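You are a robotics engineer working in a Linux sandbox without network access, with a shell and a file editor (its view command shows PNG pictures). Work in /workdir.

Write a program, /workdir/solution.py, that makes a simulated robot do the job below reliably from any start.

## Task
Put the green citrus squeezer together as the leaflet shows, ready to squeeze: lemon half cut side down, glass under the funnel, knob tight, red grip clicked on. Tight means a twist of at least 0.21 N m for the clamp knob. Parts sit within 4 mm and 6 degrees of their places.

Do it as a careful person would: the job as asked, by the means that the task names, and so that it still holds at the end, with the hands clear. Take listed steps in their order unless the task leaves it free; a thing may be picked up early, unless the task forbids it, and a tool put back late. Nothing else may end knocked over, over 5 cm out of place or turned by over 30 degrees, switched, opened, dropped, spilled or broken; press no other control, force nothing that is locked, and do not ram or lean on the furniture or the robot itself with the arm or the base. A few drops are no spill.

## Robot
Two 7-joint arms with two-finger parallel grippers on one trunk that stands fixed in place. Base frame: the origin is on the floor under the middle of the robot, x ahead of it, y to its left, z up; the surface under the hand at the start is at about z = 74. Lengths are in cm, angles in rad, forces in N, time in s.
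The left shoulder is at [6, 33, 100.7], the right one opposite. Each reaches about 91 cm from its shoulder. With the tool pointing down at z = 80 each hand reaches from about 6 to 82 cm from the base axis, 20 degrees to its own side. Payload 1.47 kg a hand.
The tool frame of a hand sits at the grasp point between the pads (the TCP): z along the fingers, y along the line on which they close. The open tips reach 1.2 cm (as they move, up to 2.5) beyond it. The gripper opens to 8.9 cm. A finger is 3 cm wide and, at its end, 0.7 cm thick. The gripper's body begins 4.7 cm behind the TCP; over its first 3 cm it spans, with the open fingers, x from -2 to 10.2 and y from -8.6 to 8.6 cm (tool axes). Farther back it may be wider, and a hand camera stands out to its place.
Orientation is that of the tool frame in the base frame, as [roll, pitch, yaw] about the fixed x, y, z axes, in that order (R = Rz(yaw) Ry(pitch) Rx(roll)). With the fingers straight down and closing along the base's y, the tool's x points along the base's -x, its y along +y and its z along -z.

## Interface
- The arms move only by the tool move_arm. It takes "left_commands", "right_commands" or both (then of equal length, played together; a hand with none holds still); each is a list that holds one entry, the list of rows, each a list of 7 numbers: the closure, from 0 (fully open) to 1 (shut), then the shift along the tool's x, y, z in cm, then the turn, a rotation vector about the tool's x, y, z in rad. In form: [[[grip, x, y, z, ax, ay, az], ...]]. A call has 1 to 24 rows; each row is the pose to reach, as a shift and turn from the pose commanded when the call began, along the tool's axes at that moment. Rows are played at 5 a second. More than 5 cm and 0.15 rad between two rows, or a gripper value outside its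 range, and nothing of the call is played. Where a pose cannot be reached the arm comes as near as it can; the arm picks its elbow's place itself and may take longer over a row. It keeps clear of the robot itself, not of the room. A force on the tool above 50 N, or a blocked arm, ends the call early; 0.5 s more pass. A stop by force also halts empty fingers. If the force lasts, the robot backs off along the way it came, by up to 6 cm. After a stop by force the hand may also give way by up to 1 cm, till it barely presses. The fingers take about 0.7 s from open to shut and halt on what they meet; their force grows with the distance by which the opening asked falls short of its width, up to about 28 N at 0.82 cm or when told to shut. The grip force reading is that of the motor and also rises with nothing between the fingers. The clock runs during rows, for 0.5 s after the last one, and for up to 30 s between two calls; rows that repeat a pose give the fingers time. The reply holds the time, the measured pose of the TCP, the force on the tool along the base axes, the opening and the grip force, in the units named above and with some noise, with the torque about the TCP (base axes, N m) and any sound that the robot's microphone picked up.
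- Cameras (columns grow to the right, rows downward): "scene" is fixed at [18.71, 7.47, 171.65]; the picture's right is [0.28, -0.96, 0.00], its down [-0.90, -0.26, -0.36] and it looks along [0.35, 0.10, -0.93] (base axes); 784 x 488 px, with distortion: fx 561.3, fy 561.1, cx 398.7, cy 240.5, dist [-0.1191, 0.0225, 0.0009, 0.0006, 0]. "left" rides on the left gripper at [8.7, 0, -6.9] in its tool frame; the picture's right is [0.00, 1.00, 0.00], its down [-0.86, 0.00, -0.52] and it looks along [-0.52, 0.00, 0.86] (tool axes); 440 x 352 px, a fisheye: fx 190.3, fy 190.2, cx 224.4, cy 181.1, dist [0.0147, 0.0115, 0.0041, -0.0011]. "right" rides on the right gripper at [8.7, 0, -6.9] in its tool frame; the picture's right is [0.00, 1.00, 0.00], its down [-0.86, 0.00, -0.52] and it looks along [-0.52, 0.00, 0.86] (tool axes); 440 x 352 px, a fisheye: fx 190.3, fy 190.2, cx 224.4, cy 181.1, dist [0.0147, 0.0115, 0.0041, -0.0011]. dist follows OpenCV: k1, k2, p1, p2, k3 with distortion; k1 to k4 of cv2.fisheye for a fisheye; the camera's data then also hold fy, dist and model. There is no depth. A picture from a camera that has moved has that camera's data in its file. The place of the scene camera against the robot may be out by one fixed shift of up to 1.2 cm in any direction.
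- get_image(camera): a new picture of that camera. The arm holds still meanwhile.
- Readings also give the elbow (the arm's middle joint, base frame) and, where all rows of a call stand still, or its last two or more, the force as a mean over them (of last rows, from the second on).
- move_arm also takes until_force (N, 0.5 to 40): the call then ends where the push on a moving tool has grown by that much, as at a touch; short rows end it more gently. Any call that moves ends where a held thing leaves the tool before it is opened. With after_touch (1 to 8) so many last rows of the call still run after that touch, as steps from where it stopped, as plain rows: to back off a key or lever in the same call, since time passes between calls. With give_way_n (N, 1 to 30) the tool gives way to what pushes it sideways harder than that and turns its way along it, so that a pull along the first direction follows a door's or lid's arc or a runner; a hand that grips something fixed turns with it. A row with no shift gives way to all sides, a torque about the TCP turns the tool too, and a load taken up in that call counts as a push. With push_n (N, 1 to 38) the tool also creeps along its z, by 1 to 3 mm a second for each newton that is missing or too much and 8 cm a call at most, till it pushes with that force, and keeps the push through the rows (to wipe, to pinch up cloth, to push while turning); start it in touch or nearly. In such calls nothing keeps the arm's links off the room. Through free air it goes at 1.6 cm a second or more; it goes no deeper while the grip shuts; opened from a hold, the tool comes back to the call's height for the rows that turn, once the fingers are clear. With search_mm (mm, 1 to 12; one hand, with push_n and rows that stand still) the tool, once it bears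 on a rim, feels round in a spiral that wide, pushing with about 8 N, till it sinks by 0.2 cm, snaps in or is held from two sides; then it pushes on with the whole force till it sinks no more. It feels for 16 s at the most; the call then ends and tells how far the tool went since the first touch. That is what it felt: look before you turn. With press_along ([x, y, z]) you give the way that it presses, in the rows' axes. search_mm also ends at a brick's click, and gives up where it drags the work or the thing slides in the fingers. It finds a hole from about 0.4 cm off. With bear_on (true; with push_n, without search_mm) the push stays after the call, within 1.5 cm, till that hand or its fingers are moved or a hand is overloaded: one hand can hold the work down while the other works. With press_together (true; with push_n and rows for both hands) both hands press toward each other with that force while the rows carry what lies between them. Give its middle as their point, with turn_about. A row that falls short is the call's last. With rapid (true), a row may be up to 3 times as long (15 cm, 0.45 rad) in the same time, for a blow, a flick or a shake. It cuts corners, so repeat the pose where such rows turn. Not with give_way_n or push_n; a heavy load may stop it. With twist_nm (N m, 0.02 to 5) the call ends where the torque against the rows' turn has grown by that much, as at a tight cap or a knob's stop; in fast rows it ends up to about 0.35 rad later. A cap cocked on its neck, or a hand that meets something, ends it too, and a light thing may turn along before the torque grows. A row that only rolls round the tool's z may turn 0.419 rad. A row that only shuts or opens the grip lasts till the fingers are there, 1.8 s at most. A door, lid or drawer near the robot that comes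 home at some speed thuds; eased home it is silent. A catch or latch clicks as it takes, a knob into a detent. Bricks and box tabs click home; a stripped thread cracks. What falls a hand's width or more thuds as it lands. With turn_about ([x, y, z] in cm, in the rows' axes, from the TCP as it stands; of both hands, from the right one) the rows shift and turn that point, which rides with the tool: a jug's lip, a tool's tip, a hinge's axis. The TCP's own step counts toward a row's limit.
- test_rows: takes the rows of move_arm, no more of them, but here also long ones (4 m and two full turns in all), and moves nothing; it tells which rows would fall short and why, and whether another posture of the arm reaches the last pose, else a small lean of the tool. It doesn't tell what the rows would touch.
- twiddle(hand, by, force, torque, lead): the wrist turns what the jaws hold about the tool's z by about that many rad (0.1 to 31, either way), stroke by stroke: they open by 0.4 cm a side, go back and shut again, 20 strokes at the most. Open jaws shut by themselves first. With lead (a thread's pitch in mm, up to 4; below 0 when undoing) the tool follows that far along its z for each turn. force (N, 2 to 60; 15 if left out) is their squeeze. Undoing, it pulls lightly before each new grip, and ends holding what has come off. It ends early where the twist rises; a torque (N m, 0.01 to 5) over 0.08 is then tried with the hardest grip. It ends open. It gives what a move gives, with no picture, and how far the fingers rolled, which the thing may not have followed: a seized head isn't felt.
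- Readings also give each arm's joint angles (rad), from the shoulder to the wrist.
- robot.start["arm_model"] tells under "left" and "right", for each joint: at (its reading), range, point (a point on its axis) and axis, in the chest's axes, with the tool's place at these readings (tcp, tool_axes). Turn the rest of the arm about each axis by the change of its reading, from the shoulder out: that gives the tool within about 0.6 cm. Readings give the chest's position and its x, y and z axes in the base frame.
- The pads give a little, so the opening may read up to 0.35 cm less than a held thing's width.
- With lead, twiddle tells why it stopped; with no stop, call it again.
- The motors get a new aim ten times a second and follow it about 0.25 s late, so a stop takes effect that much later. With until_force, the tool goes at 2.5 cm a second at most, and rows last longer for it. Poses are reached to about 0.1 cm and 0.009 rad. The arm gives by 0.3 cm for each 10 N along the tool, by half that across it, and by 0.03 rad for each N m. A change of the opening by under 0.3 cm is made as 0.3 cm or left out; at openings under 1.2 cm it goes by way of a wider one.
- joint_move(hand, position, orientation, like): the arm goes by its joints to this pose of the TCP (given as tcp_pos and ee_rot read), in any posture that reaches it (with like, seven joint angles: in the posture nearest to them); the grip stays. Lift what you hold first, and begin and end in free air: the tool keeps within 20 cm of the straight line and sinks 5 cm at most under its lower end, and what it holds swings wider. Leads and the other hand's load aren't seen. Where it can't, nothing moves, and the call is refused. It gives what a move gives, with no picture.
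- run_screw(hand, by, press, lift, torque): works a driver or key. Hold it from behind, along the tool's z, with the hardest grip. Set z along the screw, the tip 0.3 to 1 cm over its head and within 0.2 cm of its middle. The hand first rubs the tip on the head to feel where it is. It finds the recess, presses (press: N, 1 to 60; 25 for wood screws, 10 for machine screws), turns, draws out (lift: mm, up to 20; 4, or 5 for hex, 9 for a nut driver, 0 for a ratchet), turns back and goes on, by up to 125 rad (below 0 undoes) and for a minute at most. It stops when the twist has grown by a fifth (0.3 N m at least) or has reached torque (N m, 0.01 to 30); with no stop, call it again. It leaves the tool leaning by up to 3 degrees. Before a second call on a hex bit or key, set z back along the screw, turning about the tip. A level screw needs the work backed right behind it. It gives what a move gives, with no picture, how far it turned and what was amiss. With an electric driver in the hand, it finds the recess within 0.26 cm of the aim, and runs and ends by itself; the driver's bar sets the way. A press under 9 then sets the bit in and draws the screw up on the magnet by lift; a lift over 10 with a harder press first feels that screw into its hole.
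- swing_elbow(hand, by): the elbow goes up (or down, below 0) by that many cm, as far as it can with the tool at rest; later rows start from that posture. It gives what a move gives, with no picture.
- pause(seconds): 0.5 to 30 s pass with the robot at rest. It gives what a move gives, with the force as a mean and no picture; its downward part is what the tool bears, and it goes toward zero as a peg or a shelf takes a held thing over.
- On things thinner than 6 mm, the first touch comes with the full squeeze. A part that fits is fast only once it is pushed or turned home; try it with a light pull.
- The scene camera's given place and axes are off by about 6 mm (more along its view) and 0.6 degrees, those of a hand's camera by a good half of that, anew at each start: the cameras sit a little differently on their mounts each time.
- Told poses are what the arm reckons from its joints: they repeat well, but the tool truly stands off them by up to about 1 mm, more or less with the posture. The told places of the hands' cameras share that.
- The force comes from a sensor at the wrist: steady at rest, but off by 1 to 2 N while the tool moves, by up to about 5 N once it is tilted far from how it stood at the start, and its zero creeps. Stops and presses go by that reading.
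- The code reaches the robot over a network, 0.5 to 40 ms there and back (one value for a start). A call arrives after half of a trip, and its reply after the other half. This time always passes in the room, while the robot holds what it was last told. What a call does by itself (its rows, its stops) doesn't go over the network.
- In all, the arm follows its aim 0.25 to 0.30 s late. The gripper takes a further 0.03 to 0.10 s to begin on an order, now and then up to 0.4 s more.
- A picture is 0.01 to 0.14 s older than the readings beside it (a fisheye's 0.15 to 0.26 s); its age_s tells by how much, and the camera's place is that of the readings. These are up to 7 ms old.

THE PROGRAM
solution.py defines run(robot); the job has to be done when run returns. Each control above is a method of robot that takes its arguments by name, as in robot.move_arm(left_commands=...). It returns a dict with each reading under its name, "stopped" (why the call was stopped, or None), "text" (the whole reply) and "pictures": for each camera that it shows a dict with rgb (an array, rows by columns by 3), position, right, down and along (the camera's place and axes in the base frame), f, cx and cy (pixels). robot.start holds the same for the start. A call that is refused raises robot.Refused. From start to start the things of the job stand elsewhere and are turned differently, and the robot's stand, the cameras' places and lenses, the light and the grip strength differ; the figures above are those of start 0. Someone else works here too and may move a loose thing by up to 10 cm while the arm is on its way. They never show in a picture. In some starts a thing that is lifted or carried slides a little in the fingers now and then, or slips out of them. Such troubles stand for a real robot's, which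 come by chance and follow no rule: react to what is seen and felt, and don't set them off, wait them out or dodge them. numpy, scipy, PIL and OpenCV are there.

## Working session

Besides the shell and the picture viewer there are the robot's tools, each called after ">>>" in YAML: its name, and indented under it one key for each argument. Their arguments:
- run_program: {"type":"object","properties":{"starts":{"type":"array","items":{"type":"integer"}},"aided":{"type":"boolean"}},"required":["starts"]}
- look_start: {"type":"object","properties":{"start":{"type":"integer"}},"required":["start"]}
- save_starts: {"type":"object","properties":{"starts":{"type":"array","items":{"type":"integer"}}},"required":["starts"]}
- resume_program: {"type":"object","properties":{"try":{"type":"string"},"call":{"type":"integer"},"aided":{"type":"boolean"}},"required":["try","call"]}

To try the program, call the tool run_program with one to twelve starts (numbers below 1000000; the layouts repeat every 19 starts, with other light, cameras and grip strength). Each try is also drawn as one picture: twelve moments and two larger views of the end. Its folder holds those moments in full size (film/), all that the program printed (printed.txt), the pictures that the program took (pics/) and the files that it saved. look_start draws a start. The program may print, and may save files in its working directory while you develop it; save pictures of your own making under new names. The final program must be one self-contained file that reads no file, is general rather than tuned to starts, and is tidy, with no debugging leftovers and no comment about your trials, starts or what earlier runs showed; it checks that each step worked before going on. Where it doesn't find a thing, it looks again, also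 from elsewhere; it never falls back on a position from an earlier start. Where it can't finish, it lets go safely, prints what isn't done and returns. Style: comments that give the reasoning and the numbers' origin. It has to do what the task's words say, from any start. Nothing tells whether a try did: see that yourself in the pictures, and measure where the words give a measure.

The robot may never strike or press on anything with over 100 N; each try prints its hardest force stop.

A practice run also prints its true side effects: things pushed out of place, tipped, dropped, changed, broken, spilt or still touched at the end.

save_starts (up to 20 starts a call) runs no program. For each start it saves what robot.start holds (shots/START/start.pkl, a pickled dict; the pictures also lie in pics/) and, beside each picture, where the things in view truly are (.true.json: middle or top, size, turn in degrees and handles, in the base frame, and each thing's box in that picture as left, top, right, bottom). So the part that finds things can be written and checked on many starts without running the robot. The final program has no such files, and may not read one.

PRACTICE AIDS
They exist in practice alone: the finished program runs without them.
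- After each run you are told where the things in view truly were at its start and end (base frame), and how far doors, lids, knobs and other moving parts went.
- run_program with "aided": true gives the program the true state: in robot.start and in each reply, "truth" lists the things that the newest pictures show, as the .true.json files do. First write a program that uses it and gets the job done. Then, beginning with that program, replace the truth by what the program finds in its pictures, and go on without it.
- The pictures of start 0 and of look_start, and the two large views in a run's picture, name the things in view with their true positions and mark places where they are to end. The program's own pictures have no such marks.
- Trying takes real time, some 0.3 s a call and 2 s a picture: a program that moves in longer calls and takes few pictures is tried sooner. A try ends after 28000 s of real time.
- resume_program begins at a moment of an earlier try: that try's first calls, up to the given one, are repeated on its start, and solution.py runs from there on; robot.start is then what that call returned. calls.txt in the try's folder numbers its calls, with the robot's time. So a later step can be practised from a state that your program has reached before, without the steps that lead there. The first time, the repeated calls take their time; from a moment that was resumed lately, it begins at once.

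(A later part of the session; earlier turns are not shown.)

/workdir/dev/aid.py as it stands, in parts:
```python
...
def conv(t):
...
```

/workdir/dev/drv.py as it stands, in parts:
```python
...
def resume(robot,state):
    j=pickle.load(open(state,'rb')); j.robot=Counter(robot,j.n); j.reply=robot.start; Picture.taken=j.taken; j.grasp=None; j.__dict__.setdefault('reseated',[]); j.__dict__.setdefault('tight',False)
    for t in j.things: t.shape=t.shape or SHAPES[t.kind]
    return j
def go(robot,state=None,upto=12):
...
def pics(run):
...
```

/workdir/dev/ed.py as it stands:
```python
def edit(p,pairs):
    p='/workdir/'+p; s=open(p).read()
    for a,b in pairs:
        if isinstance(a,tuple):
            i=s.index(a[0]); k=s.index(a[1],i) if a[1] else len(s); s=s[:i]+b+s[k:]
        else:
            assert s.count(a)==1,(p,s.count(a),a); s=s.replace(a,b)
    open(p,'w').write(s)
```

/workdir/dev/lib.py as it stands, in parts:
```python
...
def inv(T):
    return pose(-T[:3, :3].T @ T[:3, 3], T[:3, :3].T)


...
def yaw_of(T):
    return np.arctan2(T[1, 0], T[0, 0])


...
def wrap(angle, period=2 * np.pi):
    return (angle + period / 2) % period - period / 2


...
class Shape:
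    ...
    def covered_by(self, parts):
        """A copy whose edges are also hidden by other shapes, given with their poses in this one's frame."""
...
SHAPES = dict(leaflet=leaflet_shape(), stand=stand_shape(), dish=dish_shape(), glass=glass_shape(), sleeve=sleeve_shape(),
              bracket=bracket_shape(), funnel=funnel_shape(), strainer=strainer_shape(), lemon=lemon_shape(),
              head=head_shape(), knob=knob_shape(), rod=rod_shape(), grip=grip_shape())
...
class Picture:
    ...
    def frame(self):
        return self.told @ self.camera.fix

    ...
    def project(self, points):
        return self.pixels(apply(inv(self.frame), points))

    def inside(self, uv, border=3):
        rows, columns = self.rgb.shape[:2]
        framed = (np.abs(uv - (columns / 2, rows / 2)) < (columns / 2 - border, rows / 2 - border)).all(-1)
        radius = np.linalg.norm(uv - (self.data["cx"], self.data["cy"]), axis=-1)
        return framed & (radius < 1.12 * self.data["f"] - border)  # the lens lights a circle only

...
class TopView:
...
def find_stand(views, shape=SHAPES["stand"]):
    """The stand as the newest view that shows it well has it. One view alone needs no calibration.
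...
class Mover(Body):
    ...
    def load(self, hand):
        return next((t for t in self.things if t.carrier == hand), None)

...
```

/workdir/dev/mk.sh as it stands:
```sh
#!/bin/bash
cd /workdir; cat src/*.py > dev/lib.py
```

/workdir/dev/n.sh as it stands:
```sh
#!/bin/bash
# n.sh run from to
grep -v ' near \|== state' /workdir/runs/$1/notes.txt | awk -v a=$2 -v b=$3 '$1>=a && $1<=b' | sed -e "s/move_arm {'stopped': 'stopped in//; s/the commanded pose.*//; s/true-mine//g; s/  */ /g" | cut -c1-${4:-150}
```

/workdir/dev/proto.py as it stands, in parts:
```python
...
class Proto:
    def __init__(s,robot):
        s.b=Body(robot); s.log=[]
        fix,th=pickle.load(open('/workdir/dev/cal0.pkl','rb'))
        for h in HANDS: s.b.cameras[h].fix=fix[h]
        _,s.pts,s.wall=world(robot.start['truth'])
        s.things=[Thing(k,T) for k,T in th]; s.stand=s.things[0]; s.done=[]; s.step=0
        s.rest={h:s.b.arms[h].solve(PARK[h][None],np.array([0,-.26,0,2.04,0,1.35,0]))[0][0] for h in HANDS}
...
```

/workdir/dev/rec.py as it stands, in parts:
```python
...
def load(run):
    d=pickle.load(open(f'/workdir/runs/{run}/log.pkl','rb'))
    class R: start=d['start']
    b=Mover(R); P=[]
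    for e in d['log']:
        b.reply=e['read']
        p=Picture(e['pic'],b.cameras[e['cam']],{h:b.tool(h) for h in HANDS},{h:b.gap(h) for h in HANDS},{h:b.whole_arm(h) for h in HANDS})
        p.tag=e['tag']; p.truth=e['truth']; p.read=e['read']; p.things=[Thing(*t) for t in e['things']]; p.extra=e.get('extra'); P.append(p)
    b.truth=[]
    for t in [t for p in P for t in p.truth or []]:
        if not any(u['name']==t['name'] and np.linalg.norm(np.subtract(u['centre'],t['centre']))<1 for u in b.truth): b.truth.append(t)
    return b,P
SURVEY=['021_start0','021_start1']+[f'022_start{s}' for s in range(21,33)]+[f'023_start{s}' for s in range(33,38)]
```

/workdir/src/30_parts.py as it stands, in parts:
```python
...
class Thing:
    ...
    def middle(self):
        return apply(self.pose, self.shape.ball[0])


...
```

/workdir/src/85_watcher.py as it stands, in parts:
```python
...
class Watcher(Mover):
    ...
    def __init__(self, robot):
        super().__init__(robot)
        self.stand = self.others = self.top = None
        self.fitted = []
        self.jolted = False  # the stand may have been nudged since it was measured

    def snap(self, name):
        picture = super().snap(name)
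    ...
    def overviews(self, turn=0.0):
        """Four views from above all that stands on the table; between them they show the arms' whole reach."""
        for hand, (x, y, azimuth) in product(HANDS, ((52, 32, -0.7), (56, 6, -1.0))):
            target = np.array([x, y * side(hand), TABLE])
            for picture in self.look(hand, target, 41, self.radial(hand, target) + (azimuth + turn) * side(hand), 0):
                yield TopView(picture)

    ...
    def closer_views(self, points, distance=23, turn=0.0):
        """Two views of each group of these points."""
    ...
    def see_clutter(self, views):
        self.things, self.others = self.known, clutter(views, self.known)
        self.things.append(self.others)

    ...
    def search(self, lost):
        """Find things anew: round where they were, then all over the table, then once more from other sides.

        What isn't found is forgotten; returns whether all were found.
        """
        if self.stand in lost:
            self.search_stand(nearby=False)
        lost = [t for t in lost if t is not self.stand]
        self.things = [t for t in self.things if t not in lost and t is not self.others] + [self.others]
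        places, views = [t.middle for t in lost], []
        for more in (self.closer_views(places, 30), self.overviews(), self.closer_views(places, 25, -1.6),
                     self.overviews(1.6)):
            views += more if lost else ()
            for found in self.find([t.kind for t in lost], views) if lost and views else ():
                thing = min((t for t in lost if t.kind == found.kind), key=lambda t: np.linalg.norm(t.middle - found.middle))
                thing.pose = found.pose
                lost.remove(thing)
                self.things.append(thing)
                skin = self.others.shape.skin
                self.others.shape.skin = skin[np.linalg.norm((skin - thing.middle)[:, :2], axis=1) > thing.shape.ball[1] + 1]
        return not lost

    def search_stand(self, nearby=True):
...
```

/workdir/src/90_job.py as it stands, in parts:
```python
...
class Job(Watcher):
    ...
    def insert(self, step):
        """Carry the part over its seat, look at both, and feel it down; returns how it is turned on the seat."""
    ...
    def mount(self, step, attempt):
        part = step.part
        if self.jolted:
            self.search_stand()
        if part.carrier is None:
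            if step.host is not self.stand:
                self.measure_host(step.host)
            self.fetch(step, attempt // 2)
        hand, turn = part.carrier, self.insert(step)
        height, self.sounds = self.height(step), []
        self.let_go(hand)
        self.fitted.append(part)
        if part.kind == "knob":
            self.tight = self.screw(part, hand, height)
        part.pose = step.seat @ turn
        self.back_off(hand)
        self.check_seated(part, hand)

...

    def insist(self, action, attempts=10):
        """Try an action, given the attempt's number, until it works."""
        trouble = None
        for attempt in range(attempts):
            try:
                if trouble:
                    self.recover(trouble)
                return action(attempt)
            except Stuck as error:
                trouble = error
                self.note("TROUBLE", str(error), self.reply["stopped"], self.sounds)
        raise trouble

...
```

```bash
cd /workdir && cat > /tmp/e3.py <<'E'
import sys; sys.path.insert(0,'/workdir/dev')
from ed import edit
edit('src/85_watcher.py',[
('''        self.things = [t for t in self.things if t not in lost and t is not self.others] + [self.others]
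        places, views = [t.middle for t in lost], []
        for more in (self.closer_views(places, 30), self.overviews(), self.closer_views(places, 25, -1.6),
                     self.overviews(1.6)):
''','''        self.things = [t for t in self.things if t not in lost]
        places, views, turn = [t.middle for t in lost], [], wrap(0.6 * self.vain_searches, 2.2)
        for more in (self.closer_views(places, 30, turn), self.overviews(turn), self.closer_views(places, 25, turn - 1.6),
                     self.overviews(turn + 1.6)):
'''),
('''        return not lost
''','''        if lost and views:
            self.vain_searches += 1
            self.see_clutter(views)
        return not lost
'''),
('''        What isn't found is forgotten; returns whether all were found.
''','''        What isn't found is kept as clutter only; returns whether all were found.
'''),
('''        self.jolted = False  # the stand may have been nudged since it was measured
''','''        self.jolted = False  # the stand may have been nudged since it was measured
        self.vain_searches = 0  # after each, the views are taken from elsewhere
'''),
])
edit('src/90_job.py',[
('''        hand, turn = part.carrier, self.insert(step)
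        height, self.sounds = self.height(step), []
''','''        hand, self.sounds = part.carrier, []
        turn, height = self.insert(step), self.height(step)
'''),
('attempts=10','attempts=8')])
edit('dev/drv.py',[("j.__dict__.setdefault('tight',False)","j.__dict__.setdefault('tight',False); j.__dict__.setdefault('vain_searches',0)")])
E
python3 /tmp/e3.py && dev/mk.sh && cd dev && cat > y1.py <<'E'
from drv import *
import glob,sys
def tr(p):
    t=[t for t in p.truth if 'stand' in t['name']]; return conv(t[0]) if t else None
def err(s,t): return None if s is None else (round(float(np.linalg.norm((s.pose-t.pose)[:2,3])),2),round(np.degrees(wrap(yaw_of(s.pose)-yaw_of(t.pose)))))
for run in sys.argv[1:]:
    b,P=pics(run); out=[]; t0=time.process_time()
    for n,p in P.items():
        t=tr(p)
        if t is None or p.frame[2,3]<106 or not p.inside(p.project(t.middle[None]),20)[0]: continue
        if n>4 and p.tag=='survey': continue
        shape=SHAPES['stand']
        st=[x for x in p.things if x.kind=='stand']
        if st and n>4:
            on=[x for x in p.things if x.carrier is None and x.kind not in('stand','leaflet') and np.linalg.norm((x.pose-st[0].pose)[:2,3])<7.5]
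            shape=shape.covered_by([(x.shape,inv(st[0].pose)@x.pose) for x in on])
            if len(on)<3 or p.loads or sum(o[0]>4 for o in out)>9: continue
        out.append((n,0 if n<=4 else len(on),err(find_stand([TopView(p)],shape),t)))
    print(run[-2:],out,round(time.process_time()-t0))
E
export OMP_NUM_THREADS=1 OPENBLAS_NUM_THREADS=1; (python y1.py 026_start{38,39,40,41,42} > /tmp/a.txt 2>&1 & python y1.py 026_start{43,44,45,46,47} >/tmp/b.txt 2>&1; wait); cat /tmp/a.txt /tmp/b.txt | tr -d ' '
```

```text
38[(1,0,(0.23,1)),(2,0,(0.37,0)),(3,0,None),(4,0,(0.48,-1)),(68,9,(0.1,0)),(73,10,(0.12,0)),(74,10,(9.02,-94)),(75,10,None),(81,11,(0.08,0)),(82,11,None)]10
39[(1,0,None),(2,0,(0.4,-1)),(3,0,None),(4,0,(0.07,-1)),(63,9,(0.08,-1)),(68,10,(0.19,1)),(69,10,(0.14,1)),(70,10,None),(76,11,(0.12,1)),(77,11,None),(82,12,None)]9
40[(1,0,(0.87,0)),(2,0,None),(3,0,None),(4,0,(0.62,-2)),(68,9,None),(76,10,(0.14,0)),(80,10,(0.03,1)),(81,10,(0.15,0)),(82,10,(0.17,0)),(83,10,(0.14,0)),(84,10,(0.15,0)),(85,10,(0.14,0)),(89,10,(0.09,0)),(90,10,(0.16,0))]16
41[(1,0,(0.88,0)),(2,0,(0.57,0)),(3,0,None),(4,0,(0.46,-2)),(82,9,(0.2,0)),(90,10,None),(91,10,(0.13,0)),(92,10,(0.1,0)),(97,11,None),(98,11,(0.02,1)),(99,11,None)]11
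42[(1,0,(0.23,0)),(2,0,(0.13,-1)),(3,0,None),(4,0,(0.34,0))]4
43[(1,0,(0.48,-1)),(2,0,(0.58,-1)),(3,0,None),(4,0,(0.14,-1)),(64,9,None),(69,10,(0.16,1)),(70,10,(0.09,0)),(71,10,(0.04,0)),(76,11,None),(77,11,None),(78,11,None),(80,11,None),(81,11,None)]11
44[(1,0,(0.24,0)),(2,0,(0.33,-1)),(3,0,None),(4,0,(0.15,-1)),(64,9,(0.12,0)),(69,9,(0.03,0)),(70,9,(0.08,0)),(80,9,(0.14,0)),(81,9,None),(82,9,None),(83,9,(0.17,0)),(95,9,(0.02,0)),(96,9,(0.15,0)),(97,9,(0.11,-1))]19
45[(1,0,(0.42,-1)),(2,0,(0.31,-1)),(3,0,None),(4,0,(0.22,0)),(62,4,(0.01,-1)),(63,4,(0.15,-1)),(64,4,None),(65,4,(0.14,0)),(76,4,(0.03,-1)),(77,4,(0.11,0)),(79,4,(0.11,-1)),(80,4,(0.17,-1)),(85,4,(0.03,-1)),(86,4,(0.15,-1))]15
46[(1,0,None),(2,0,(0.61,-1)),(3,0,None),(4,0,(0.65,2)),(85,9,None),(90,10,None),(91,10,(0.05,0)),(92,10,None),(97,11,None),(98,11,(0.09,1)),(99,11,None)]9
47[(1,0,None),(2,0,(0.29,1)),(3,0,(0.35,0)),(4,0,(0.33,0)),(66,9,(0.05,0)),(71,10,(0.06,0)),(72,10,(0.07,-1)),(73,10,(0.01,0)),(78,11,None),(79,11,(0.15,0)),(80,11,(0.15,0)),(85,12,None)]13
```

```bash
cd /workdir/dev && cat > y2.py <<'E'
from drv import *
out=[]
for run in SURVEY:
    b,P=load(run); t=[conv(t) for t in b.truth if 'stand' in t['name']][0]
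    r=[find_stand([TopView(p)]) for p in P[:4]]
    out.append(run[-2:]+':'+','.join('-' if s is None else '%.1f/%d'%(np.linalg.norm((s.pose-t.pose)[:2,3]),np.degrees(wrap(yaw_of(s.pose)-yaw_of(t.pose)))) for s in r))
print(' '.join(out))
E
export OMP_NUM_THREADS=1 OPENBLAS_NUM_THREADS=1; python y2.py; cat > /workdir/solution.py <<'E'
import os
os.environ['OMP_NUM_THREADS']=os.environ['OPENBLAS_NUM_THREADS']='1'
import sys; sys.path.insert(0,'/workdir/dev')
from drv import *
def run(robot): go(robot)
E
cp /workdir/solution.py /workdir/dev/stub.py
```

```text
Traceback (most recent call last):
  File "/workdir/dev/y2.py", line 4, in <module>
    b,P=load(run); t=[conv(t) for t in b.truth if 'stand' in t['name']][0]
        ~~~~^^^^^
  File "/workdir/dev/rec.py", line 19, in load
    p=Picture(e['pic'],b.cameras[e['cam']],{h:b.tool(h) for h in HANDS},{h:b.gap(h) for h in HANDS},{h:b.whole_arm(h) for h in HANDS})
                       ~~~~~~~~~^^^^^^^^^^
KeyError: 'scene'
```

```bash
cd /workdir/dev && sed -i "s/^    for e in d\['log'\]:$/    for e in [e for e in d['log'] if e['cam']!='scene']:/" rec.py && export OMP_NUM_THREADS=1 OPENBLAS_NUM_THREADS=1; python y2.py
```

```text
t0:0.1/0,0.3/0,-,0.4/-1 t1:0.5/0,0.5/-1,-,0.4/0 21:1.0/0,0.7/0,-,0.2/0 22:0.6/0,0.6/0,-,0.6/-1 23:0.4/0,0.1/0,-,0.5/-1 24:0.8/-1,0.8/0,-,0.5/0 25:0.9/0,6.1/0,-,5.9/0 26:0.2/0,0.3/0,-,0.6/0 27:-,0.6/0,-,0.3/1 28:-,0.5/0,0.4/0,0.7/-1 29:-,0.4/0,-,0.4/0 30:0.4/0,0.3/0,-,0.7/0 31:-,0.4/0,0.5/0,- 32:0.1/0,0.2/0,-,0.3/0 33:-,0.1/0,-,1.1/0 34:-,0.4/0,-,0.1/0 35:0.5/1,0.4/0,-,0.3/0 36:-,0.3/0,-,0.6/2 37:-,0.8/0,-,0.7/0
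```

>>> run_program:
  starts: [48,49,50,51,52,53,54,55,56]
  aided: true

```text
start 48: the program ran to its end; ended at 1245 s after 561 calls; force stops 0; side effects: none; picture: runs/028_start48/film.png
truly, at the start (base frame, cm): squeezer stand middle [57.8, -0.5, 85.8], turned -90.0 degrees; drip dish middle [36.9, 18.1, 74.7], turned 149.0 degrees; juice glass middle [36.0, 28.1, 76.8], turned -3.0 degrees; spacer sleeve middle [58.5, 10.1, 76.4], turned -49.0 degrees; spacer sleeve middle [69.3, 12.1, 76.4], turned -23.0 degrees; funnel bracket middle [59.7, 31.5, 74.9], turned -82.0 degrees; juice funnel middle [54.5, 18.6, 76.2], turned 13.0 degrees; round strainer middle [42.4, -12.6, 74.8], turned -180.0 degrees; small lemon half middle [42.4, -24.1, 75.7], turned -34.0 degrees; squeezer head middle [54.1, -17.9, 78.1], turned -111.0 degrees; lever rod middle [68.5, -24.2, 74.7], turned 86.0 degrees; clamp knob middle [55.3, -29.0, 75.0], turned 169.0 degrees; lever grip middle [39.2, -0.2, 75.2], turned 70.0 degrees; crank knob middle [41.2, 45.5, 75.6], turned -90.0 degrees; crown nut middle [50.2, 45.5, 74.8], turned -90.0 degrees
truly, at the end (base frame, cm): squeezer stand middle [57.9, -0.6, 85.8], turned -90.0 degrees; drip dish middle [56.4, -0.7, 76.1], turned 163.0 degrees; juice glass middle [56.4, -0.5, 78.5], turned 86.0 degrees; spacer sleeve middle [62.6, -0.6, 81.2], turned -20.0 degrees; spacer sleeve middle [62.6, -0.6, 87.8], turned 69.0 degrees; funnel bracket middle [58.2, -0.6, 84.5], turned -91.0 degrees; juice funnel middle [56.4, -0.6, 84.4], turned 57.0 degrees; round strainer middle [56.5, -0.7, 86.7], turned -15.0 degrees; small lemon half middle [56.3, -0.5, 87.8], turned 116.0 degrees; squeezer head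 middle [58.7, -1.1, 94.3], turned -91.0 degrees; lever rod middle [60.1, -3.6, 101.0], turned 87.0 degrees; clamp knob middle [62.6, -0.6, 97.2], turned -116.0 degrees; lever grip middle [62.5, -3.7, 106.8], turned -89.0 degrees; mill paddle middle [40.2, 56.0, 78.7], turned -90.0 degrees; crank knob middle [41.2, 45.5, 75.6], turned -90.0 degrees; thumb nut middle [50.2, 52.0, 74.6], turned -90.0 degrees
DONE 1244.7 cpu 87

start 49: the program ran to its end; ended at 1252 s after 540 calls; force stops 0; side effects: none; picture: runs/028_start49/film.png
truly, at the start (base frame, cm): squeezer stand middle [50.5, 7.8, 85.8], turned -83.0 degrees; drip dish middle [39.5, 20.8, 74.7], turned 75.0 degrees; juice glass middle [36.1, 36.7, 76.8], turned 166.0 degrees; spacer sleeve middle [38.8, -0.8, 76.4], turned 98.0 degrees; spacer sleeve middle [53.2, 29.1, 76.4], turned -43.0 degrees; funnel bracket middle [66.4, 33.7, 74.9], turned 129.0 degrees; juice funnel middle [66.6, 14.4, 76.2], turned 85.0 degrees; round strainer middle [45.7, -6.6, 74.8], turned -94.0 degrees; small lemon half middle [56.6, -21.0, 75.7], turned -48.0 degrees; squeezer head middle [57.8, -9.2, 78.1], turned 122.0 degrees; lever rod middle [66.5, -26.0, 74.7], turned 92.0 degrees; clamp knob middle [45.7, -15.1, 75.0], turned 113.0 degrees; lever grip middle [34.7, -16.0, 75.2], turned -173.0 degrees; crank knob middle [41.2, 50.5, 75.6], turned -90.0 degrees
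truly, at the end (base frame, cm): squeezer stand middle [50.5, 7.8, 85.8], turned -83.0 degrees; drip dish middle [49.0, 7.5, 76.1], turned 112.0 degrees; funnel bracket middle [50.8, 7.8, 84.5], turned -84.0 degrees; juice funnel middle [49.0, 7.6, 84.4], turned 3.0 degrees; round strainer middle [49.1, 7.5, 86.7], turned -103.0 degrees; small lemon half middle [49.1, 7.6, 87.8], turned 154.0 degrees; squeezer head middle [51.4, 7.3, 94.3], turned -84.0 degrees; lever rod middle [53.1, 5.1, 101.0], turned 100.0 degrees; clamp knob middle [55.2, 8.3, 97.2], turned 74.0 degrees; lever grip middle [55.4, 5.3, 106.8], turned 99.0 degrees; crank knob middle [41.2, 50.5, 75.6], turned -90.0 degrees; mill paddle middle [40.2, 61.0, 78.7], turned -90.0 degrees; crown nut middle [50.2, 50.5, 74.8], turned -90.0 degrees; thumb nut middle [50.2, 57.0, 74.6], turned -90.0 degrees; mill crank middle [57.4, 60.0, 75.3], turned -90.0 degrees; mill bowl middle [52.7, 76.0, 79.0], turned -90.0 degrees
110 2sleeve the sleeve not where expected None []
DONE 1251.9 cpu 91

start 50: the program ran to its end; ended at 1828 s after 840 calls; force stops 0; side effects: none; picture: runs/028_start50/film.png
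truly, at the start (base frame, cm): squeezer stand middle [49.3, -8.6, 85.8], turned -101.0 degrees; drip dish middle [64.7, 0.7, 74.7], turned 78.0 degrees; juice glass middle [43.6, 25.3, 76.8], turned 89.0 degrees; spacer sleeve middle [71.4, 1.7, 76.4], turned -4.0 degrees; spacer sleeve middle [36.8, 25.1, 76.4], turned 135.0 degrees; funnel bracket middle [58.8, 33.7, 74.9], turned -47.0 degrees; juice funnel middle [64.4, 11.5, 76.2], turned 76.0 degrees; round strainer middle [75.8, -26.4, 74.8], turned -128.0 degrees; small lemon half middle [45.5, -30.9, 75.7], turned -66.0 degrees; squeezer head middle [48.2, 9.4, 78.1], turned 96.0 degrees; lever rod middle [64.0, -26.7, 74.7], turned 128.0 degrees; clamp knob middle [71.8, -34.1, 75.0], turned -87.0 degrees; lever grip middle [70.9, -16.0, 75.2], turned 66.0 degrees
truly, at the end (base frame, cm): squeezer stand middle [48.4, -16.7, 85.8], turned -175.0 degrees; drip dish middle [48.3, -15.3, 76.1], turned 3.0 degrees; juice glass middle [47.9, -15.5, 78.5], turned 169.0 degrees; spacer sleeve middle [48.8, -21.4, 81.2], turned -80.0 degrees; spacer sleeve middle [48.8, -21.5, 87.8], turned -146.0 degrees; funnel bracket middle [48.5, -17.0, 84.5], turned -176.0 degrees; juice funnel middle [48.3, -15.2, 84.4], turned -56.0 degrees; round strainer middle [48.2, -15.2, 86.7], turned -19.0 degrees; small lemon half middle [48.3, -15.2, 87.8], turned -6.0 degrees; squeezer head middle [47.8, -17.6, 94.3], turned -175.0 degrees; lever rod middle [45.6, -19.3, 101.0], turned -57.0 degrees; clamp knob middle [48.8, -21.4, 97.2], turned 94.0 degrees; lever grip middle [45.8, -21.6, 106.8], turned 91.0 degrees; mill paddle middle [45.2, 56.0, 78.7], turned -90.0 degrees; crank knob middle [46.2, 45.5, 75.6], turned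 -90.0 degrees; thumb nut middle [55.2, 52.0, 74.6], turned -90.0 degrees
197 4funnel
813 11grip
['knob not tight'] 1827.5 cpu 146

start 51: the program ran to its end; ended at 1494 s after 753 calls; force stops 2, the hardest at 59 N; side effects: none; picture: runs/028_start51/film.png
truly, at the start (base frame, cm): squeezer stand middle [56.0, 15.8, 85.8], turned 93.0 degrees; drip dish middle [37.1, 30.5, 74.7], turned 167.0 degrees; juice glass middle [41.4, 45.6, 76.8], turned 123.0 degrees; spacer sleeve middle [68.8, 15.0, 76.4], turned -42.0 degrees; spacer sleeve middle [44.8, 31.2, 76.4], turned 61.0 degrees; funnel bracket middle [66.2, 43.6, 74.9], turned 114.0 degrees; juice funnel middle [63.9, 30.6, 76.2], turned -130.0 degrees; round strainer middle [41.6, 20.3, 74.8], turned -148.0 degrees; small lemon half middle [36.5, -8.6, 75.7], turned 119.0 degrees; squeezer head middle [47.4, -23.8, 78.1], turned 167.0 degrees; lever rod middle [62.2, -3.5, 74.7], turned 103.0 degrees; clamp knob middle [37.9, 0.8, 75.0], turned -112.0 degrees; lever grip middle [69.2, -2.4, 75.2], turned 177.0 degrees
truly, at the end (base frame, cm): squeezer stand middle [51.0, 16.7, 85.8], turned 99.0 degrees; drip dish middle [52.4, 16.9, 76.1], turned 147.0 degrees; juice glass middle [52.3, 16.5, 78.5], turned -105.0 degrees; spacer sleeve middle [46.3, 15.9, 81.2], turned 165.0 degrees; spacer sleeve middle [46.3, 16.0, 87.8], turned -82.0 degrees; funnel bracket middle [50.6, 16.8, 84.5], turned 100.0 degrees; juice funnel middle [52.5, 17.2, 84.3], turned -134.0 degrees; round strainer middle [52.5, 17.3, 86.7], turned -89.0 degrees; squeezer head middle [50.1, 17.2, 94.3], turned 99.0 degrees; lever rod middle [48.3, 19.4, 101.0], turned -99.0 degrees; clamp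 knob middle [46.3, 16.0, 97.9], turned -26.0 degrees; lever grip middle [46.0, 19.1, 106.8], turned -57.0 degrees; crank knob middle [41.2, 60.5, 75.6], turned -90.0 degrees; crown nut middle [50.2, 60.5, 74.8], turned -90.0 degrees; mill paddle middle [40.2, 71.0, 78.7], turned -90.0 degrees; cup deck middle [55.7, -60.8, 75.7], turned -90.0 degrees
DONE 1494.4 cpu 156

start 52: the program ran to its end; ended at 1375 s after 773 calls; force stops 0; side effects: none; picture: runs/028_start52/film.png
truly, at the start (base frame, cm): squeezer stand middle [66.8, 4.4, 85.8], turned -97.0 degrees; drip dish middle [47.0, 16.0, 74.7], turned -110.0 degrees; juice glass middle [36.1, 32.1, 76.8], turned -49.0 degrees; spacer sleeve middle [48.8, 8.0, 76.4], turned 166.0 degrees; spacer sleeve middle [54.7, -0.5, 76.4], turned 71.0 degrees; funnel bracket middle [50.1, 29.6, 74.9], turned 58.0 degrees; juice funnel middle [35.5, 16.8, 76.2], turned -147.0 degrees; round strainer middle [67.8, -9.9, 74.8], turned -92.0 degrees; small lemon half middle [51.9, -21.2, 75.7], turned 121.0 degrees; squeezer head middle [45.9, -10.7, 78.1], turned 116.0 degrees; lever rod middle [61.3, -23.1, 74.7], turned 70.0 degrees; clamp knob middle [46.4, 0.7, 75.0], turned 47.0 degrees; lever grip middle [43.1, -20.0, 75.2], turned -45.0 degrees
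truly, at the end (base frame, cm): squeezer stand middle [67.0, 4.4, 85.8], turned -98.0 degrees; drip dish middle [65.4, 4.6, 76.1], turned -13.0 degrees; juice glass middle [65.7, 4.4, 78.5], turned 61.0 degrees; spacer sleeve middle [71.6, 3.6, 87.8], turned -69.0 degrees; spacer sleeve middle [71.7, 3.7, 81.2], turned -58.0 degrees; funnel bracket middle [67.3, 4.3, 84.5], turned -99.0 degrees; juice funnel middle [65.5, 4.6, 84.4], turned -7.0 degrees; round strainer middle [65.6, 4.6, 86.7], turned -161.0 degrees; small lemon half middle [65.6, 4.7, 87.8], turned -84.0 degrees; squeezer head middle [67.7, 3.7, 94.3], turned -99.0 degrees; lever rod middle [68.8, 1.1, 101.0], turned 81.0 degrees; clamp knob middle [71.6, 3.6, 97.2], turned 141.0 degrees; lever grip middle [71.1, 0.7, 106.8], turned -158.0 degrees; crank knob middle [41.2, 50.5, 75.6], turned -90.0 degrees; mill paddle middle [40.2, 61.0, 78.7], turned -90.0 degrees; crown nut middle [50.2, 50.5, 74.8], turned -90.0 degrees
DONE 1375.2 cpu 88

start 53: the program ran to its end; ended at 1274 s after 595 calls; force stops 0; side effects: none; picture: runs/028_start53/film.png
truly, at the start (base frame, cm): squeezer stand middle [65.6, -5.0, 85.8], turned -160.0 degrees; drip dish middle [57.2, 9.8, 74.7], turned 3.0 degrees; juice glass middle [47.9, 17.4, 76.8], turned -167.0 degrees; spacer sleeve middle [47.9, -13.7, 76.4], turned -174.0 degrees; spacer sleeve middle [49.6, 33.0, 76.4], turned 1.0 degrees; funnel bracket middle [61.2, 30.9, 74.9], turned 55.0 degrees; juice funnel middle [70.6, 10.5, 76.2], turned -79.0 degrees; round strainer middle [65.8, -25.7, 74.8], turned 132.0 degrees; small lemon half middle [47.4, -1.9, 75.7], turned -3.0 degrees; squeezer head middle [47.5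, -25.9, 78.1], turned 170.0 degrees; lever rod middle [73.6, -24.6, 74.7], turned 84.0 degrees; clamp knob middle [56.3, -18.6, 75.0], turned -165.0 degrees; lever grip middle [38.5, -27.1, 75.2], turned -1.0 degrees
truly, at the end (base frame, cm): squeezer stand middle [65.3, -5.3, 85.8], turned -163.0 degrees; drip dish middle [64.8, -3.9, 76.1], turned 4.0 degrees; juice glass middle [64.9, -3.9, 78.5], turned -61.0 degrees; spacer sleeve middle [66.7, -9.8, 81.2], turned 142.0 degrees; spacer sleeve middle [66.7, -9.8, 87.8], turned 167.0 degrees; funnel bracket middle [65.4, -5.6, 84.5], turned -163.0 degrees; juice funnel middle [65.0, -3.9, 84.4], turned 178.0 degrees; round strainer middle [65.1, -3.9, 86.7], turned -92.0 degrees; small lemon half middle [64.9, -3.9, 87.8], turned 148.0 degrees; squeezer head middle [65.0, -6.3, 94.3], turned -163.0 degrees; lever rod middle [63.2, -8.3, 101.0], turned -40.0 degrees; clamp knob middle [66.7, -9.8, 97.2], turned 2.0 degrees; lever grip middle [63.9, -10.5, 106.8], turned -121.0 degrees; mill paddle middle [45.2, 56.0, 78.7], turned -90.0 degrees; crank knob middle [46.2, 45.5, 75.6], turned -90.0 degrees; thumb nut middle [55.2, 52.0, 74.6], turned -90.0 degrees
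544 11grip the grip not where expected None []
DONE 1273.5 cpu 91

start 54: the program ran to its end; ended at 2755 s after 876 calls; force stops 0; side effects: none; picture: runs/028_start54/film.png
truly, at the start (base frame, cm): squeezer stand middle [57.8, 6.3, 85.8], turned -82.0 degrees; drip dish middle [71.6, 19.6, 74.7], turned 94.0 degrees; juice glass middle [51.0, 37.6, 76.8], turned 6.0 degrees; spacer sleeve middle [48.6, 23.3, 76.4], turned 159.0 degrees; spacer sleeve middle [42.6, 6.7, 76.4], turned 17.0 degrees; funnel bracket middle [51.1, 48.3, 74.9], turned 87.0 degrees; juice funnel middle [73.3, 3.7, 76.2], turned -53.0 degrees; round strainer middle [51.8, -12.5, 74.8], turned -112.0 degrees; small lemon half middle [39.9, -4.6, 75.7], turned -30.0 degrees; squeezer head middle [48.0, -25.1, 78.1], turned -129.0 degrees; lever rod middle [67.1, -16.0, 74.7], turned 87.0 degrees; clamp knob middle [59.8, -21.1, 75.0], turned 119.0 degrees; lever grip middle [60.0, -12.2, 75.2], turned -154.0 degrees
truly, at the end (base frame, cm): squeezer stand middle [57.8, 6.3, 85.8], turned -82.0 degrees; drip dish middle [56.2, 6.1, 76.1], turned 52.0 degrees; juice glass middle [56.3, 6.0, 78.5], turned -76.0 degrees; spacer sleeve middle [48.6, 23.3, 76.4], turned 159.0 degrees; spacer sleeve middle [62.4, 6.9, 81.2], turned -83.0 degrees; funnel bracket middle [58.1, 6.3, 84.4], turned -82.0 degrees; juice funnel middle [56.2, 6.1, 84.2], turned -61.0 degrees; round strainer middle [56.2, 6.0, 86.6], turned 77.0 degrees; small lemon half middle [39.9, -4.6, 75.7], turned -30.0 degrees; squeezer head middle [48.0, -25.1, 78.1], turned -129.0 degrees; lever rod middle [67.1, -16.0, 74.7], turned 87.0 degrees; clamp knob middle [59.8, -21.1,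 75.0], turned 119.0 degrees; lever grip middle [60.0, -12.2, 75.2], turned -154.0 degrees; crank knob middle [46.2, 55.5, 75.6], turned -90.0 degrees; mill paddle middle [45.2, 66.0, 78.7], turned -90.0 degrees; crown nut middle [55.2, 55.5, 74.8], turned -90.0 degrees
93 2sleeve the sleeve not where expected None []
213 5strainer the strainer sits askew None []
242 5strainer the strainer not where expected None []
407 5strainer the strainer is nowhere to be seen None []
487 5strainer the strainer is nowhere to be seen None []
586 5strainer the strainer is nowhere to be seen None []
695 5strainer the strainer is nowhere to be seen None []
793 5strainer the strainer is nowhere to be seen None []
873 5strainer the strainer is nowhere to be seen None []
STUCK 5strainer 873 the strainer is nowhere to be seen

start 55: the program ran to its end; ended at 1092 s after 495 calls; force stops 0; side effects: none; picture: runs/028_start55/film.png
truly, at the start (base frame, cm): squeezer stand middle [54.9, 0.3, 85.8], turned -91.0 degrees; drip dish middle [45.2, 17.7, 74.7], turned -160.0 degrees; juice glass middle [44.5, 35.8, 76.8], turned -108.0 degrees; spacer sleeve middle [44.3, -10.2, 76.4], turned 16.0 degrees; spacer sleeve middle [35.4, 2.4, 76.4], turned -128.0 degrees; funnel bracket middle [64.7, 29.9, 74.9], turned 16.0 degrees; juice funnel middle [63.3, 13.7, 76.2], turned 37.0 degrees; round strainer middle [35.6, -32.1, 74.8], turned 101.0 degrees; small lemon half middle [64.6, -11.4, 75.7], turned 93.0 degrees; squeezer head middle [46.2, -25.1, 78.1], turned -163.0 degrees; lever rod middle [71.3, -28.1, 74.7], turned 104.0 degrees; clamp knob middle [52.2, -13.3, 75.0], turned -111.0 degrees; lever grip middle [58.4, -17.7, 75.2], turned 31.0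 degrees
truly, at the end (base frame, cm): squeezer stand middle [54.9, 0.3, 85.8], turned -91.0 degrees; drip dish middle [53.5, 0.3, 76.1], turned -56.0 degrees; juice glass middle [53.4, 0.4, 78.5], turned -49.0 degrees; spacer sleeve middle [59.6, 0.3, 87.8], turned 21.0 degrees; funnel bracket middle [55.2, 0.3, 84.5], turned -91.0 degrees; juice funnel middle [53.5, 0.3, 84.4], turned 156.0 degrees; round strainer middle [53.5, 0.2, 86.7], turned -125.0 degrees; small lemon half middle [53.4, 0.5, 87.8], turned 31.0 degrees; squeezer head middle [55.7, -0.2, 94.3], turned -91.0 degrees; lever rod middle [57.1, -2.7, 101.0], turned 95.0 degrees; clamp knob middle [59.6, 0.2, 97.2], turned 167.0 degrees; lever grip middle [59.5, -2.7, 106.8], turned -100.0 degrees; mill paddle middle [40.2, 56.0, 78.7], turned -90.0 degrees; crank knob middle [41.2, 45.5, 75.6], turned -90.0 degrees; thumb nut middle [50.2, 52.0, 74.6], turned -90.0 degrees; crown nut middle [50.2, 45.5, 74.8], turned -90.0 degrees
DONE 1091.6 cpu 87

start 56: the program ran to its end; ended at 638 s after 238 calls; force stops 0; side effects: none; picture: runs/028_start56/film.png
truly, at the start (base frame, cm): squeezer stand middle [63.2, 5.0, 85.8], turned -90.0 degrees; drip dish middle [49.5, 9.6, 74.7], turned 90.0 degrees; juice glass middle [72.0, 38.4, 76.8], turned 93.0 degrees; spacer sleeve middle [68.4, 19.0, 76.4], turned 2.0 degrees; spacer sleeve middle [51.2, -1.3, 76.4], turned 166.0 degrees; funnel bracket middle [77.5, 23.9, 74.9], turned -87.0 degrees; juice funnel middle [51.4, 42.5, 76.2], turned 174.0 degrees; round strainer middle [77.9, 2.7, 74.8], turned -79.0 degrees; small lemon half middle [54.9, -23.9, 75.7], turned 173.0 degrees; squeezer head middle [54.3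, -12.6, 78.1], turned 59.0 degrees; lever rod middle [81.4, -18.0, 74.7], turned 85.0 degrees; clamp knob middle [67.9, -7.8, 75.0], turned 104.0 degrees; lever grip middle [45.1, -0.7, 75.2], turned -14.0 degrees; crank knob middle [51.2, 50.5, 75.6], turned -90.0 degrees; crown nut middle [60.2, 50.5, 74.8], turned -90.0 degrees; mill paddle middle [50.2, 61.0, 78.7], turned -90.0 degrees
truly, at the end (base frame, cm): squeezer stand middle [63.2, 5.1, 85.8], turned -90.0 degrees; drip dish middle [61.7, 5.1, 76.1], turned 120.0 degrees; juice glass middle [61.7, 5.1, 78.5], turned 47.0 degrees; spacer sleeve middle [68.4, 19.0, 76.4], turned 2.0 degrees; spacer sleeve middle [68.0, 5.0, 81.2], turned -165.0 degrees; funnel bracket middle [63.6, 5.0, 84.4], turned -90.0 degrees; juice funnel middle [61.7, 5.1, 84.2], turned 53.0 degrees; round strainer middle [77.9, 2.7, 74.8], turned -79.0 degrees; small lemon half middle [54.9, -23.9, 75.7], turned 173.0 degrees; squeezer head middle [54.3, -12.6, 78.1], turned 59.0 degrees; lever rod middle [81.4, -18.0, 74.7], turned 85.0 degrees; clamp knob middle [67.9, -7.8, 75.0], turned 104.0 degrees; lever grip middle [45.1, -0.7, 75.2], turned -14.0 degrees; crank knob middle [51.2, 50.5, 75.6], turned -90.0 degrees; mill paddle middle [50.2, 61.0, 78.7], turned -90.0 degrees; crown nut middle [60.2, 50.5, 74.8], turned -90.0 degrees
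180 5strainer no hand gets at the strainer None []
188 5strainer no hand gets at the strainer None []
196 5strainer no hand gets at the strainer None []
204 5strainer no hand gets at the strainer None []
212 5strainer no hand gets at the strainer None []
220 5strainer no hand gets at the strainer None []
228 5strainer no hand gets at the strainer None []
236 5strainer no hand gets at the strainer None []
STUCK 5strainer 236 no hand gets at the strainer
```

```bash
cd /workdir && grep -n 'reach knob\|== state' runs/028_start50/notes.txt | sed -n '10,12p' | cut -c1-100; grep 'stroke\|twist\|opened' runs/028_start50/notes.txt | grep -v '>>' | awk '{$2="";$3=""; print}' | sed 's/  */ /g' | cut -c1-62 | awk 'NR<=8 || (NR>=28 && NR<=75)' | paste - - | cut -c1-130
```

```text
168: 322 p81     827 == state 9 call 322 cpu 87
170: 334 p84     867 reach knob right 0 8 [71.72 -34.08 83.45] tilt 0.38
322: 740 p115   1581 == state 10 call 740 cpu 138
353 stroke 0 4.28 0.00 [-0.10 1.20 1.10]	357 twist 4.05 0.03 3.15 0 [3.50 1.30 0.80]
359 opened 0.04	362 stroke 4.05 4.28 -0.04 [-0.20 1.00 1.10]
366 twist 4.05 0.01 3.15 0 [4.80 2.40 1.20]	368 opened 0.01
371 stroke 8.10 4.28 -0.21 [0.10 1.10 1.10]	375 twist 4.05 0.02 3.15 0 [7.60 2.10 1.10]
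429 twist 0.47 0.26 3.05 8 [12.60 -0.10 8.00]	431 twist 0.55 0.25 3.05 8 [13.30 0.20 8.10]
433 twist 0.63 0.30 3.05 8 [13.60 0.40 8.40]	435 twist 0.72 0.30 3.00 8 [14.10 0.00 9.80]
437 twist 0.79 0.32 3.00 8 [14.40 -0.20 10.50]	439 twist 0.88 0.32 3.05 8 [14.60 -0.60 10.90]
441 twist 0.96 0.33 3.05 8 [15.50 -0.30 12.50]	443 opened 0.15
446 stroke 29.32 4.33 -0.51 [-0.90 6.40 -0.10]	449 twist 0.08 -0.01 0.00 7 [0.20 0.90 1.10]
451 twist 0.16 -0.01 0.00 6 [0.30 1.10 1.00]	453 twist 0.24 -0.02 0.00 5 [0.20 0.90 1.20]
455 twist 0.32 -0.02 0.00 4 [0.10 1.00 1.30]	457 twist 0.40 -0.02 0.00 3 [0.30 1.00 1.50]
459 twist 0.48 -0.02 0.00 2 [0.40 1.00 1.40]	461 twist 0.56 -0.03 0.00 1 [0.10 1.00 1.10]
463 twist 0.64 -0.03 0.00 0 [0.10 0.70 1.40]	466 twist 4.05 -0.02 0.00 0 [0.30 0.90 1.20]
468 opened 0.00	471 stroke 33.37 4.35 -0.64 [-1.70 6.10 0.20]
475 twist 4.05 0.00 0.00 0 [0.10 0.80 1.40]	477 opened -0.00
480 stroke 37.42 4.33 -0.75 [-3.60 6.60 1.00]	484 twist 4.05 0.06 0.00 0 [0.20 1.00 1.10]
486 opened 0.01	489 stroke 41.47 4.20 -0.80 [-4.20 5.30 0.80]
493 twist 4.05 0.12 0.00 8 [-0.10 0.90 1.30]	495 opened 0.00
498 stroke 45.52 4.25 -0.80 [-4.00 5.90 0.60]	501 twist 0.08 0.08 0.00 7 [0.00 0.80 1.30]
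503 twist 0.16 0.08 0.00 6 [0.20 1.00 1.50]	505 twist 0.24 0.09 0.00 5 [0.30 0.90 1.50]
507 twist 0.32 0.07 0.00 4 [0.00 0.90 1.40]	509 twist 0.40 0.08 0.00 3 [0.40 0.80 1.30]
511 twist 0.48 0.08 0.00 2 [0.20 0.90 1.40]	513 twist 0.56 0.07 0.00 1 [0.20 0.90 1.50]
515 twist 0.64 0.08 0.00 0 [0.00 0.80 1.30]	518 twist 4.05 0.07 0.00 0 [0.30 0.90 1.30]
520 opened -0.04	523 stroke 49.57 4.20 -0.83 [-5.00 4.00 -2.10]
527 twist 4.05 0.15 0.00 8 [0.30 0.80 1.50]	529 opened -0.02
532 stroke 53.62 4.28 -0.81 [-3.10 3.20 0.80]	535 twist 0.08 0.11 0.00 8 [0.40 1.00 1.40]
537 twist 0.16 0.11 0.00 8 [0.30 1.00 1.10]	539 twist 0.24 0.12 0.00 8 [0.50 1.00 1.30]
541 twist 0.32 0.11 0.00 8 [0.10 1.00 1.30]	543 twist 0.40 0.11 0.00 8 [0.30 0.90 1.50]
```

```bash
cd /workdir && a=$(grep 'reach knob' runs/028_start51/notes.txt | awk '{print $1}'); dev/n.sh 028_start51 $a $((a+60)) 120
```

```text
 295 p71 711 reach knob left 0 16 [37.86 0.77 83.41] tilt 0.12
 296 p72 711 hover knob 0.63 [-0.09 -0.01 0.00 | 0.0 -0.0 0.2]
 296 p72 711 [0.12 0.01 -0.00] yaw -112.0 tilt 0
 300 p72 719 closed knob 3.15 28.10
 304 p74 722 hold 39.89 41.25 [-0.02 -0.00 -0.01 | -0.0 1.1 0.0] [0.02 -0.00 -0.01]
 304 p74 722 [0.20 0.22 0.02] yaw -112.0 tilt 0
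 307 p75 728 hold 33.01 35.38 [-0.04 -0.00 0.01 | 0.0 1.5 0.0] [0.01 -0.00 0.01]
 307 p75 728 [0.12 -0.19 0.00] yaw 144.0 tilt 0
 307 p75 728 stand 0.79 0.84 146.07 [0.00 0.01 -0.01]
 310 p75 731 >> move_arm {'stopped': "stopped in row 6 (left hand): the force on the tool changed by as much as was aske
 311 p75 732 >> move_arm {'stopped': "stopped in row 3 (left hand): the force on the tool changed by as much as was aske
 311 p75 732 lowered 1.42 [-1.50 0.50 1.10]
 312 p75 737 >> row 1 (left hand): it sank and bears again, or is held from two sides; 
 312 p75 737 searched [-0.10 0.20 0.68 | 0.6 -0.3 119.9] 
 312 p75 737 lowered 0.68 [-1.50 0.90 1.10]
 314 p75 739 stroke 0 4.24 0.01 [-1.40 0.50 0.80]
 317 p75 747 twist 2.30 0.05 3.13 0 [2.00 -3.10 0.80]
 319 p75 750 opened 0.05
 322 p75 758 stroke 2.30 4.37 0.03 [-1.30 0.80 0.90]
 326 p75 769 twist 3.92 -0.00 3.13 0 [-12.90 -1.90 7.00]
 328 p75 772 opened -0.01
 331 p75 780 stroke 6.21 4.33 -0.16 [-1.50 0.80 0.60]
 333 p75 786 >> row 13 (left hand): the torque grew by the amount asked; 
 334 p75 787 twist 1.61 -0.04 3.15 7 [-8.60 4.20 0.60]
 336 p75 789 twist 1.70 0.02 3.15 6 [-9.40 3.40 2.70]
 338 p75 791 twist 1.77 0.03 3.15 5 [-10.40 2.10 3.80]
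 340 p75 792 twist 1.85 0.04 3.15 4 [-11.50 2.20 5.70]
 342 p75 794 twist 1.93 0.05 3.15 3 [-11.50 0.40 5.80]
 344 p75 796 twist 2.02 0.05 3.15 2 [-10.80 -0.80 4.50]
 346 p75 797 twist 2.10 0.06 3.15 1 [-11.80 -1.20 6.90]
 348 p75 799 twist 2.18 0.09 3.15 0 [-11.60 -2.30 6.30]
 350 p75 803 twist 3.92 0.15 3.15 8 [-16.00 -3.00 15.50]
 352 p75 806 opened 0.16
 355 p75 814 stroke 10.13 4.43 -0.03 [-4.20 7.80 5.00]
```

```bash
cd /workdir && dev/n.sh 028_start50 338 428 100 | grep -v 'opened' | awk '{$2="";$3=""; print}' | paste - - | cut -c1-170; for s in 48 49 52 53 55; do echo $s; grep 'twist' runs/028_start$s/notes.txt | grep -v '>>' | awk '$8==0{printf "%s%s%s ", $9,$10,$11}' | sed 's/\([0-9]\.[0-9]\)0/\1,/g' | cut -c1-260; echo; grep opened runs/028_start$s/notes.txt | tail -1; done
```

```text
339   closed knob 3.15 28.10	343   hold 43.70 44.19 [-0.02 0.00 0.00 | 0.0 0.5 0.0] [-0.00 0.00 0.00]
343   [-0.02 -0.09 0.01] yaw -87.0 tilt 0	346   hold 37.22 42.01 [0.04 -0.00 0.06 | 0.0 -1.5 -0.0] [-0.02 -0.00 0.06]
346   [0.05 -0.10 0.00] yaw -172.0 tilt 0	346   stand 0.75 0.80 117.54 [0.05 0.06 0.01]
349   >> move_arm {'stopped': "stopped in row 7 (right hand): the force on the tool changed b	350   >> move_arm {'stopped': "stopped in row 3 (right hand): the force on t
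350   lowered 1.35 [-0.20 1.30 0.90]	351   >> row 1 (right hand): it sank and bears again, or is held from two sides;
351   searched [0.12 0.03 0.76 | -0.3 -0.1 179.9]	351   lowered 0.76 [0.00 1.40 1.10]
353   stroke 0 4.28 0.00 [-0.10 1.20 1.10]	357   twist 4.05 0.03 3.15 0 [3.50 1.30 0.80]
362   stroke 4.05 4.28 -0.04 [-0.20 1.00 1.10]	366   twist 4.05 0.01 3.15 0 [4.80 2.40 1.20]
371   stroke 8.10 4.28 -0.21 [0.10 1.10 1.10]	375   twist 4.05 0.02 3.15 0 [7.60 2.10 1.10]
380   stroke 12.15 4.28 -0.25 [0.00 1.20 1.10]	384   twist 4.06 -0.02 3.15 0 [1.90 -5.20 1.20]
389   stroke 16.21 4.25 -0.33 [0.30 0.80 1.10]	393   twist 4.05 -0.03 3.15 0 [5.10 -3.60 0.90]
398   stroke 20.26 4.28 -0.40 [0.00 1.20 1.20]	402   twist 4.05 0.07 3.20 0 [9.30 -6.80 4.50]
407   stroke 24.31 4.53 -0.32 [11.70 4.40 7.10]	411   twist 4.05 0.14 3.15 8 [10.50 -9.30 10.80]
416   stroke 28.36 4.35 -0.51 [0.90 3.70 0.50]	419   twist 0.08 0.14 3.05 8 [10.00 1.30 2.40]
421   twist 0.15 0.17 3.05 8 [11.10 1.30 4.00]	423   twist 0.24 0.18 3.05 8 [11.50 0.40 7.10]
425   twist 0.31 0.18 3.05 8 [11.40 -0.10 6.40]	427   twist 0.40 0.23 3.05 8 [12.90 0.80 7.00]
48
[4.7,2.7,0.7,] [7.4,1.4,0.6,] [6.8,-4.0,0.4,] [6.5,-2.2,0.9,] [5.6,-4.1,0.7,] [6.5,-3.5,0.6,] [7.8,-1.0,1.3,] [7.3,-1.1,1.4,] [7.1,-3.3,2.3,] [7.5,-3.2,1.6,] [8.0,-0.7,1.0,] 

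 474 p79    1049    opened 0.42
49
[5.5,0.4,0.3,] [5.1,0.3,0.4,] [7.4,-1.1,0.2,] [6.9,-0.4,0.5,] [6.5,-0.1,0.6,] [7.3,-0.2,0.6,] [5.0,0.6,0.5,] [7.5,-0.7,0.4,] [7.4,0.6,0.3,] 

 454 p87    1049    opened 0.34
52
[1.1,-0.2,0.1,] [1.2,-0.7,0.0,] [-1.7,1.2,-0.1,] [1.8,-3.2,0.0,] [1.5,0.3,-0.2,] [1.5,0.5,0.2,] [1.6,-0.3,0.0,] [2.1,-3.0,0.1,] [1.5,0.1,-0.2,] [2.0,-2.8,0.0,] [-1.5,1.2,0.0,] [2.0,-3.2,0.1,] [1.5,-0.5,-0.2,] [1.6,-0.2,-0.1,] [1.9,-2.5,-0.3,] [1.4,0.2,-0.1,] [

 693 p74    1210    opened 0.39
53
[0.2,-0.2,0.4,] [-4.9,-0.5,2.3,] [1.0,3.1,0.5,] [-2.9,-3.0,0.7,] [-3.4,0.5,0.6,] [-3.2,1.8,1.1,] [-2.5,0.8,2.3,] [-1.5,-0.5,0.4,] [-4.7,-0.4,0.6,] [2.9,1.2,3.1,] [-4.5,-2.9,0.9,] [-3.4,0.1,0.5,] [-3.5,0.6,0.5,] [1.2,-1.7,1.2,] [3.4,0.5,0.7,] [-2.9,0.9,0.6,] [-

 482 p71     985    opened 0.37
55
[-0.4,-0.5,0.3,] [2.4,2.1,0.1,] [2.9,1.1,1.2,] [3.7,1.3,0.1,] [2.9,0.8,0.2,] [2.8,0.1,0.2,] [3.1,0.4,0.3,] [3.2,-0.3,0.4,] [2.8,-1.0,1.2,] 

 416 p73     930    opened 0.35
```

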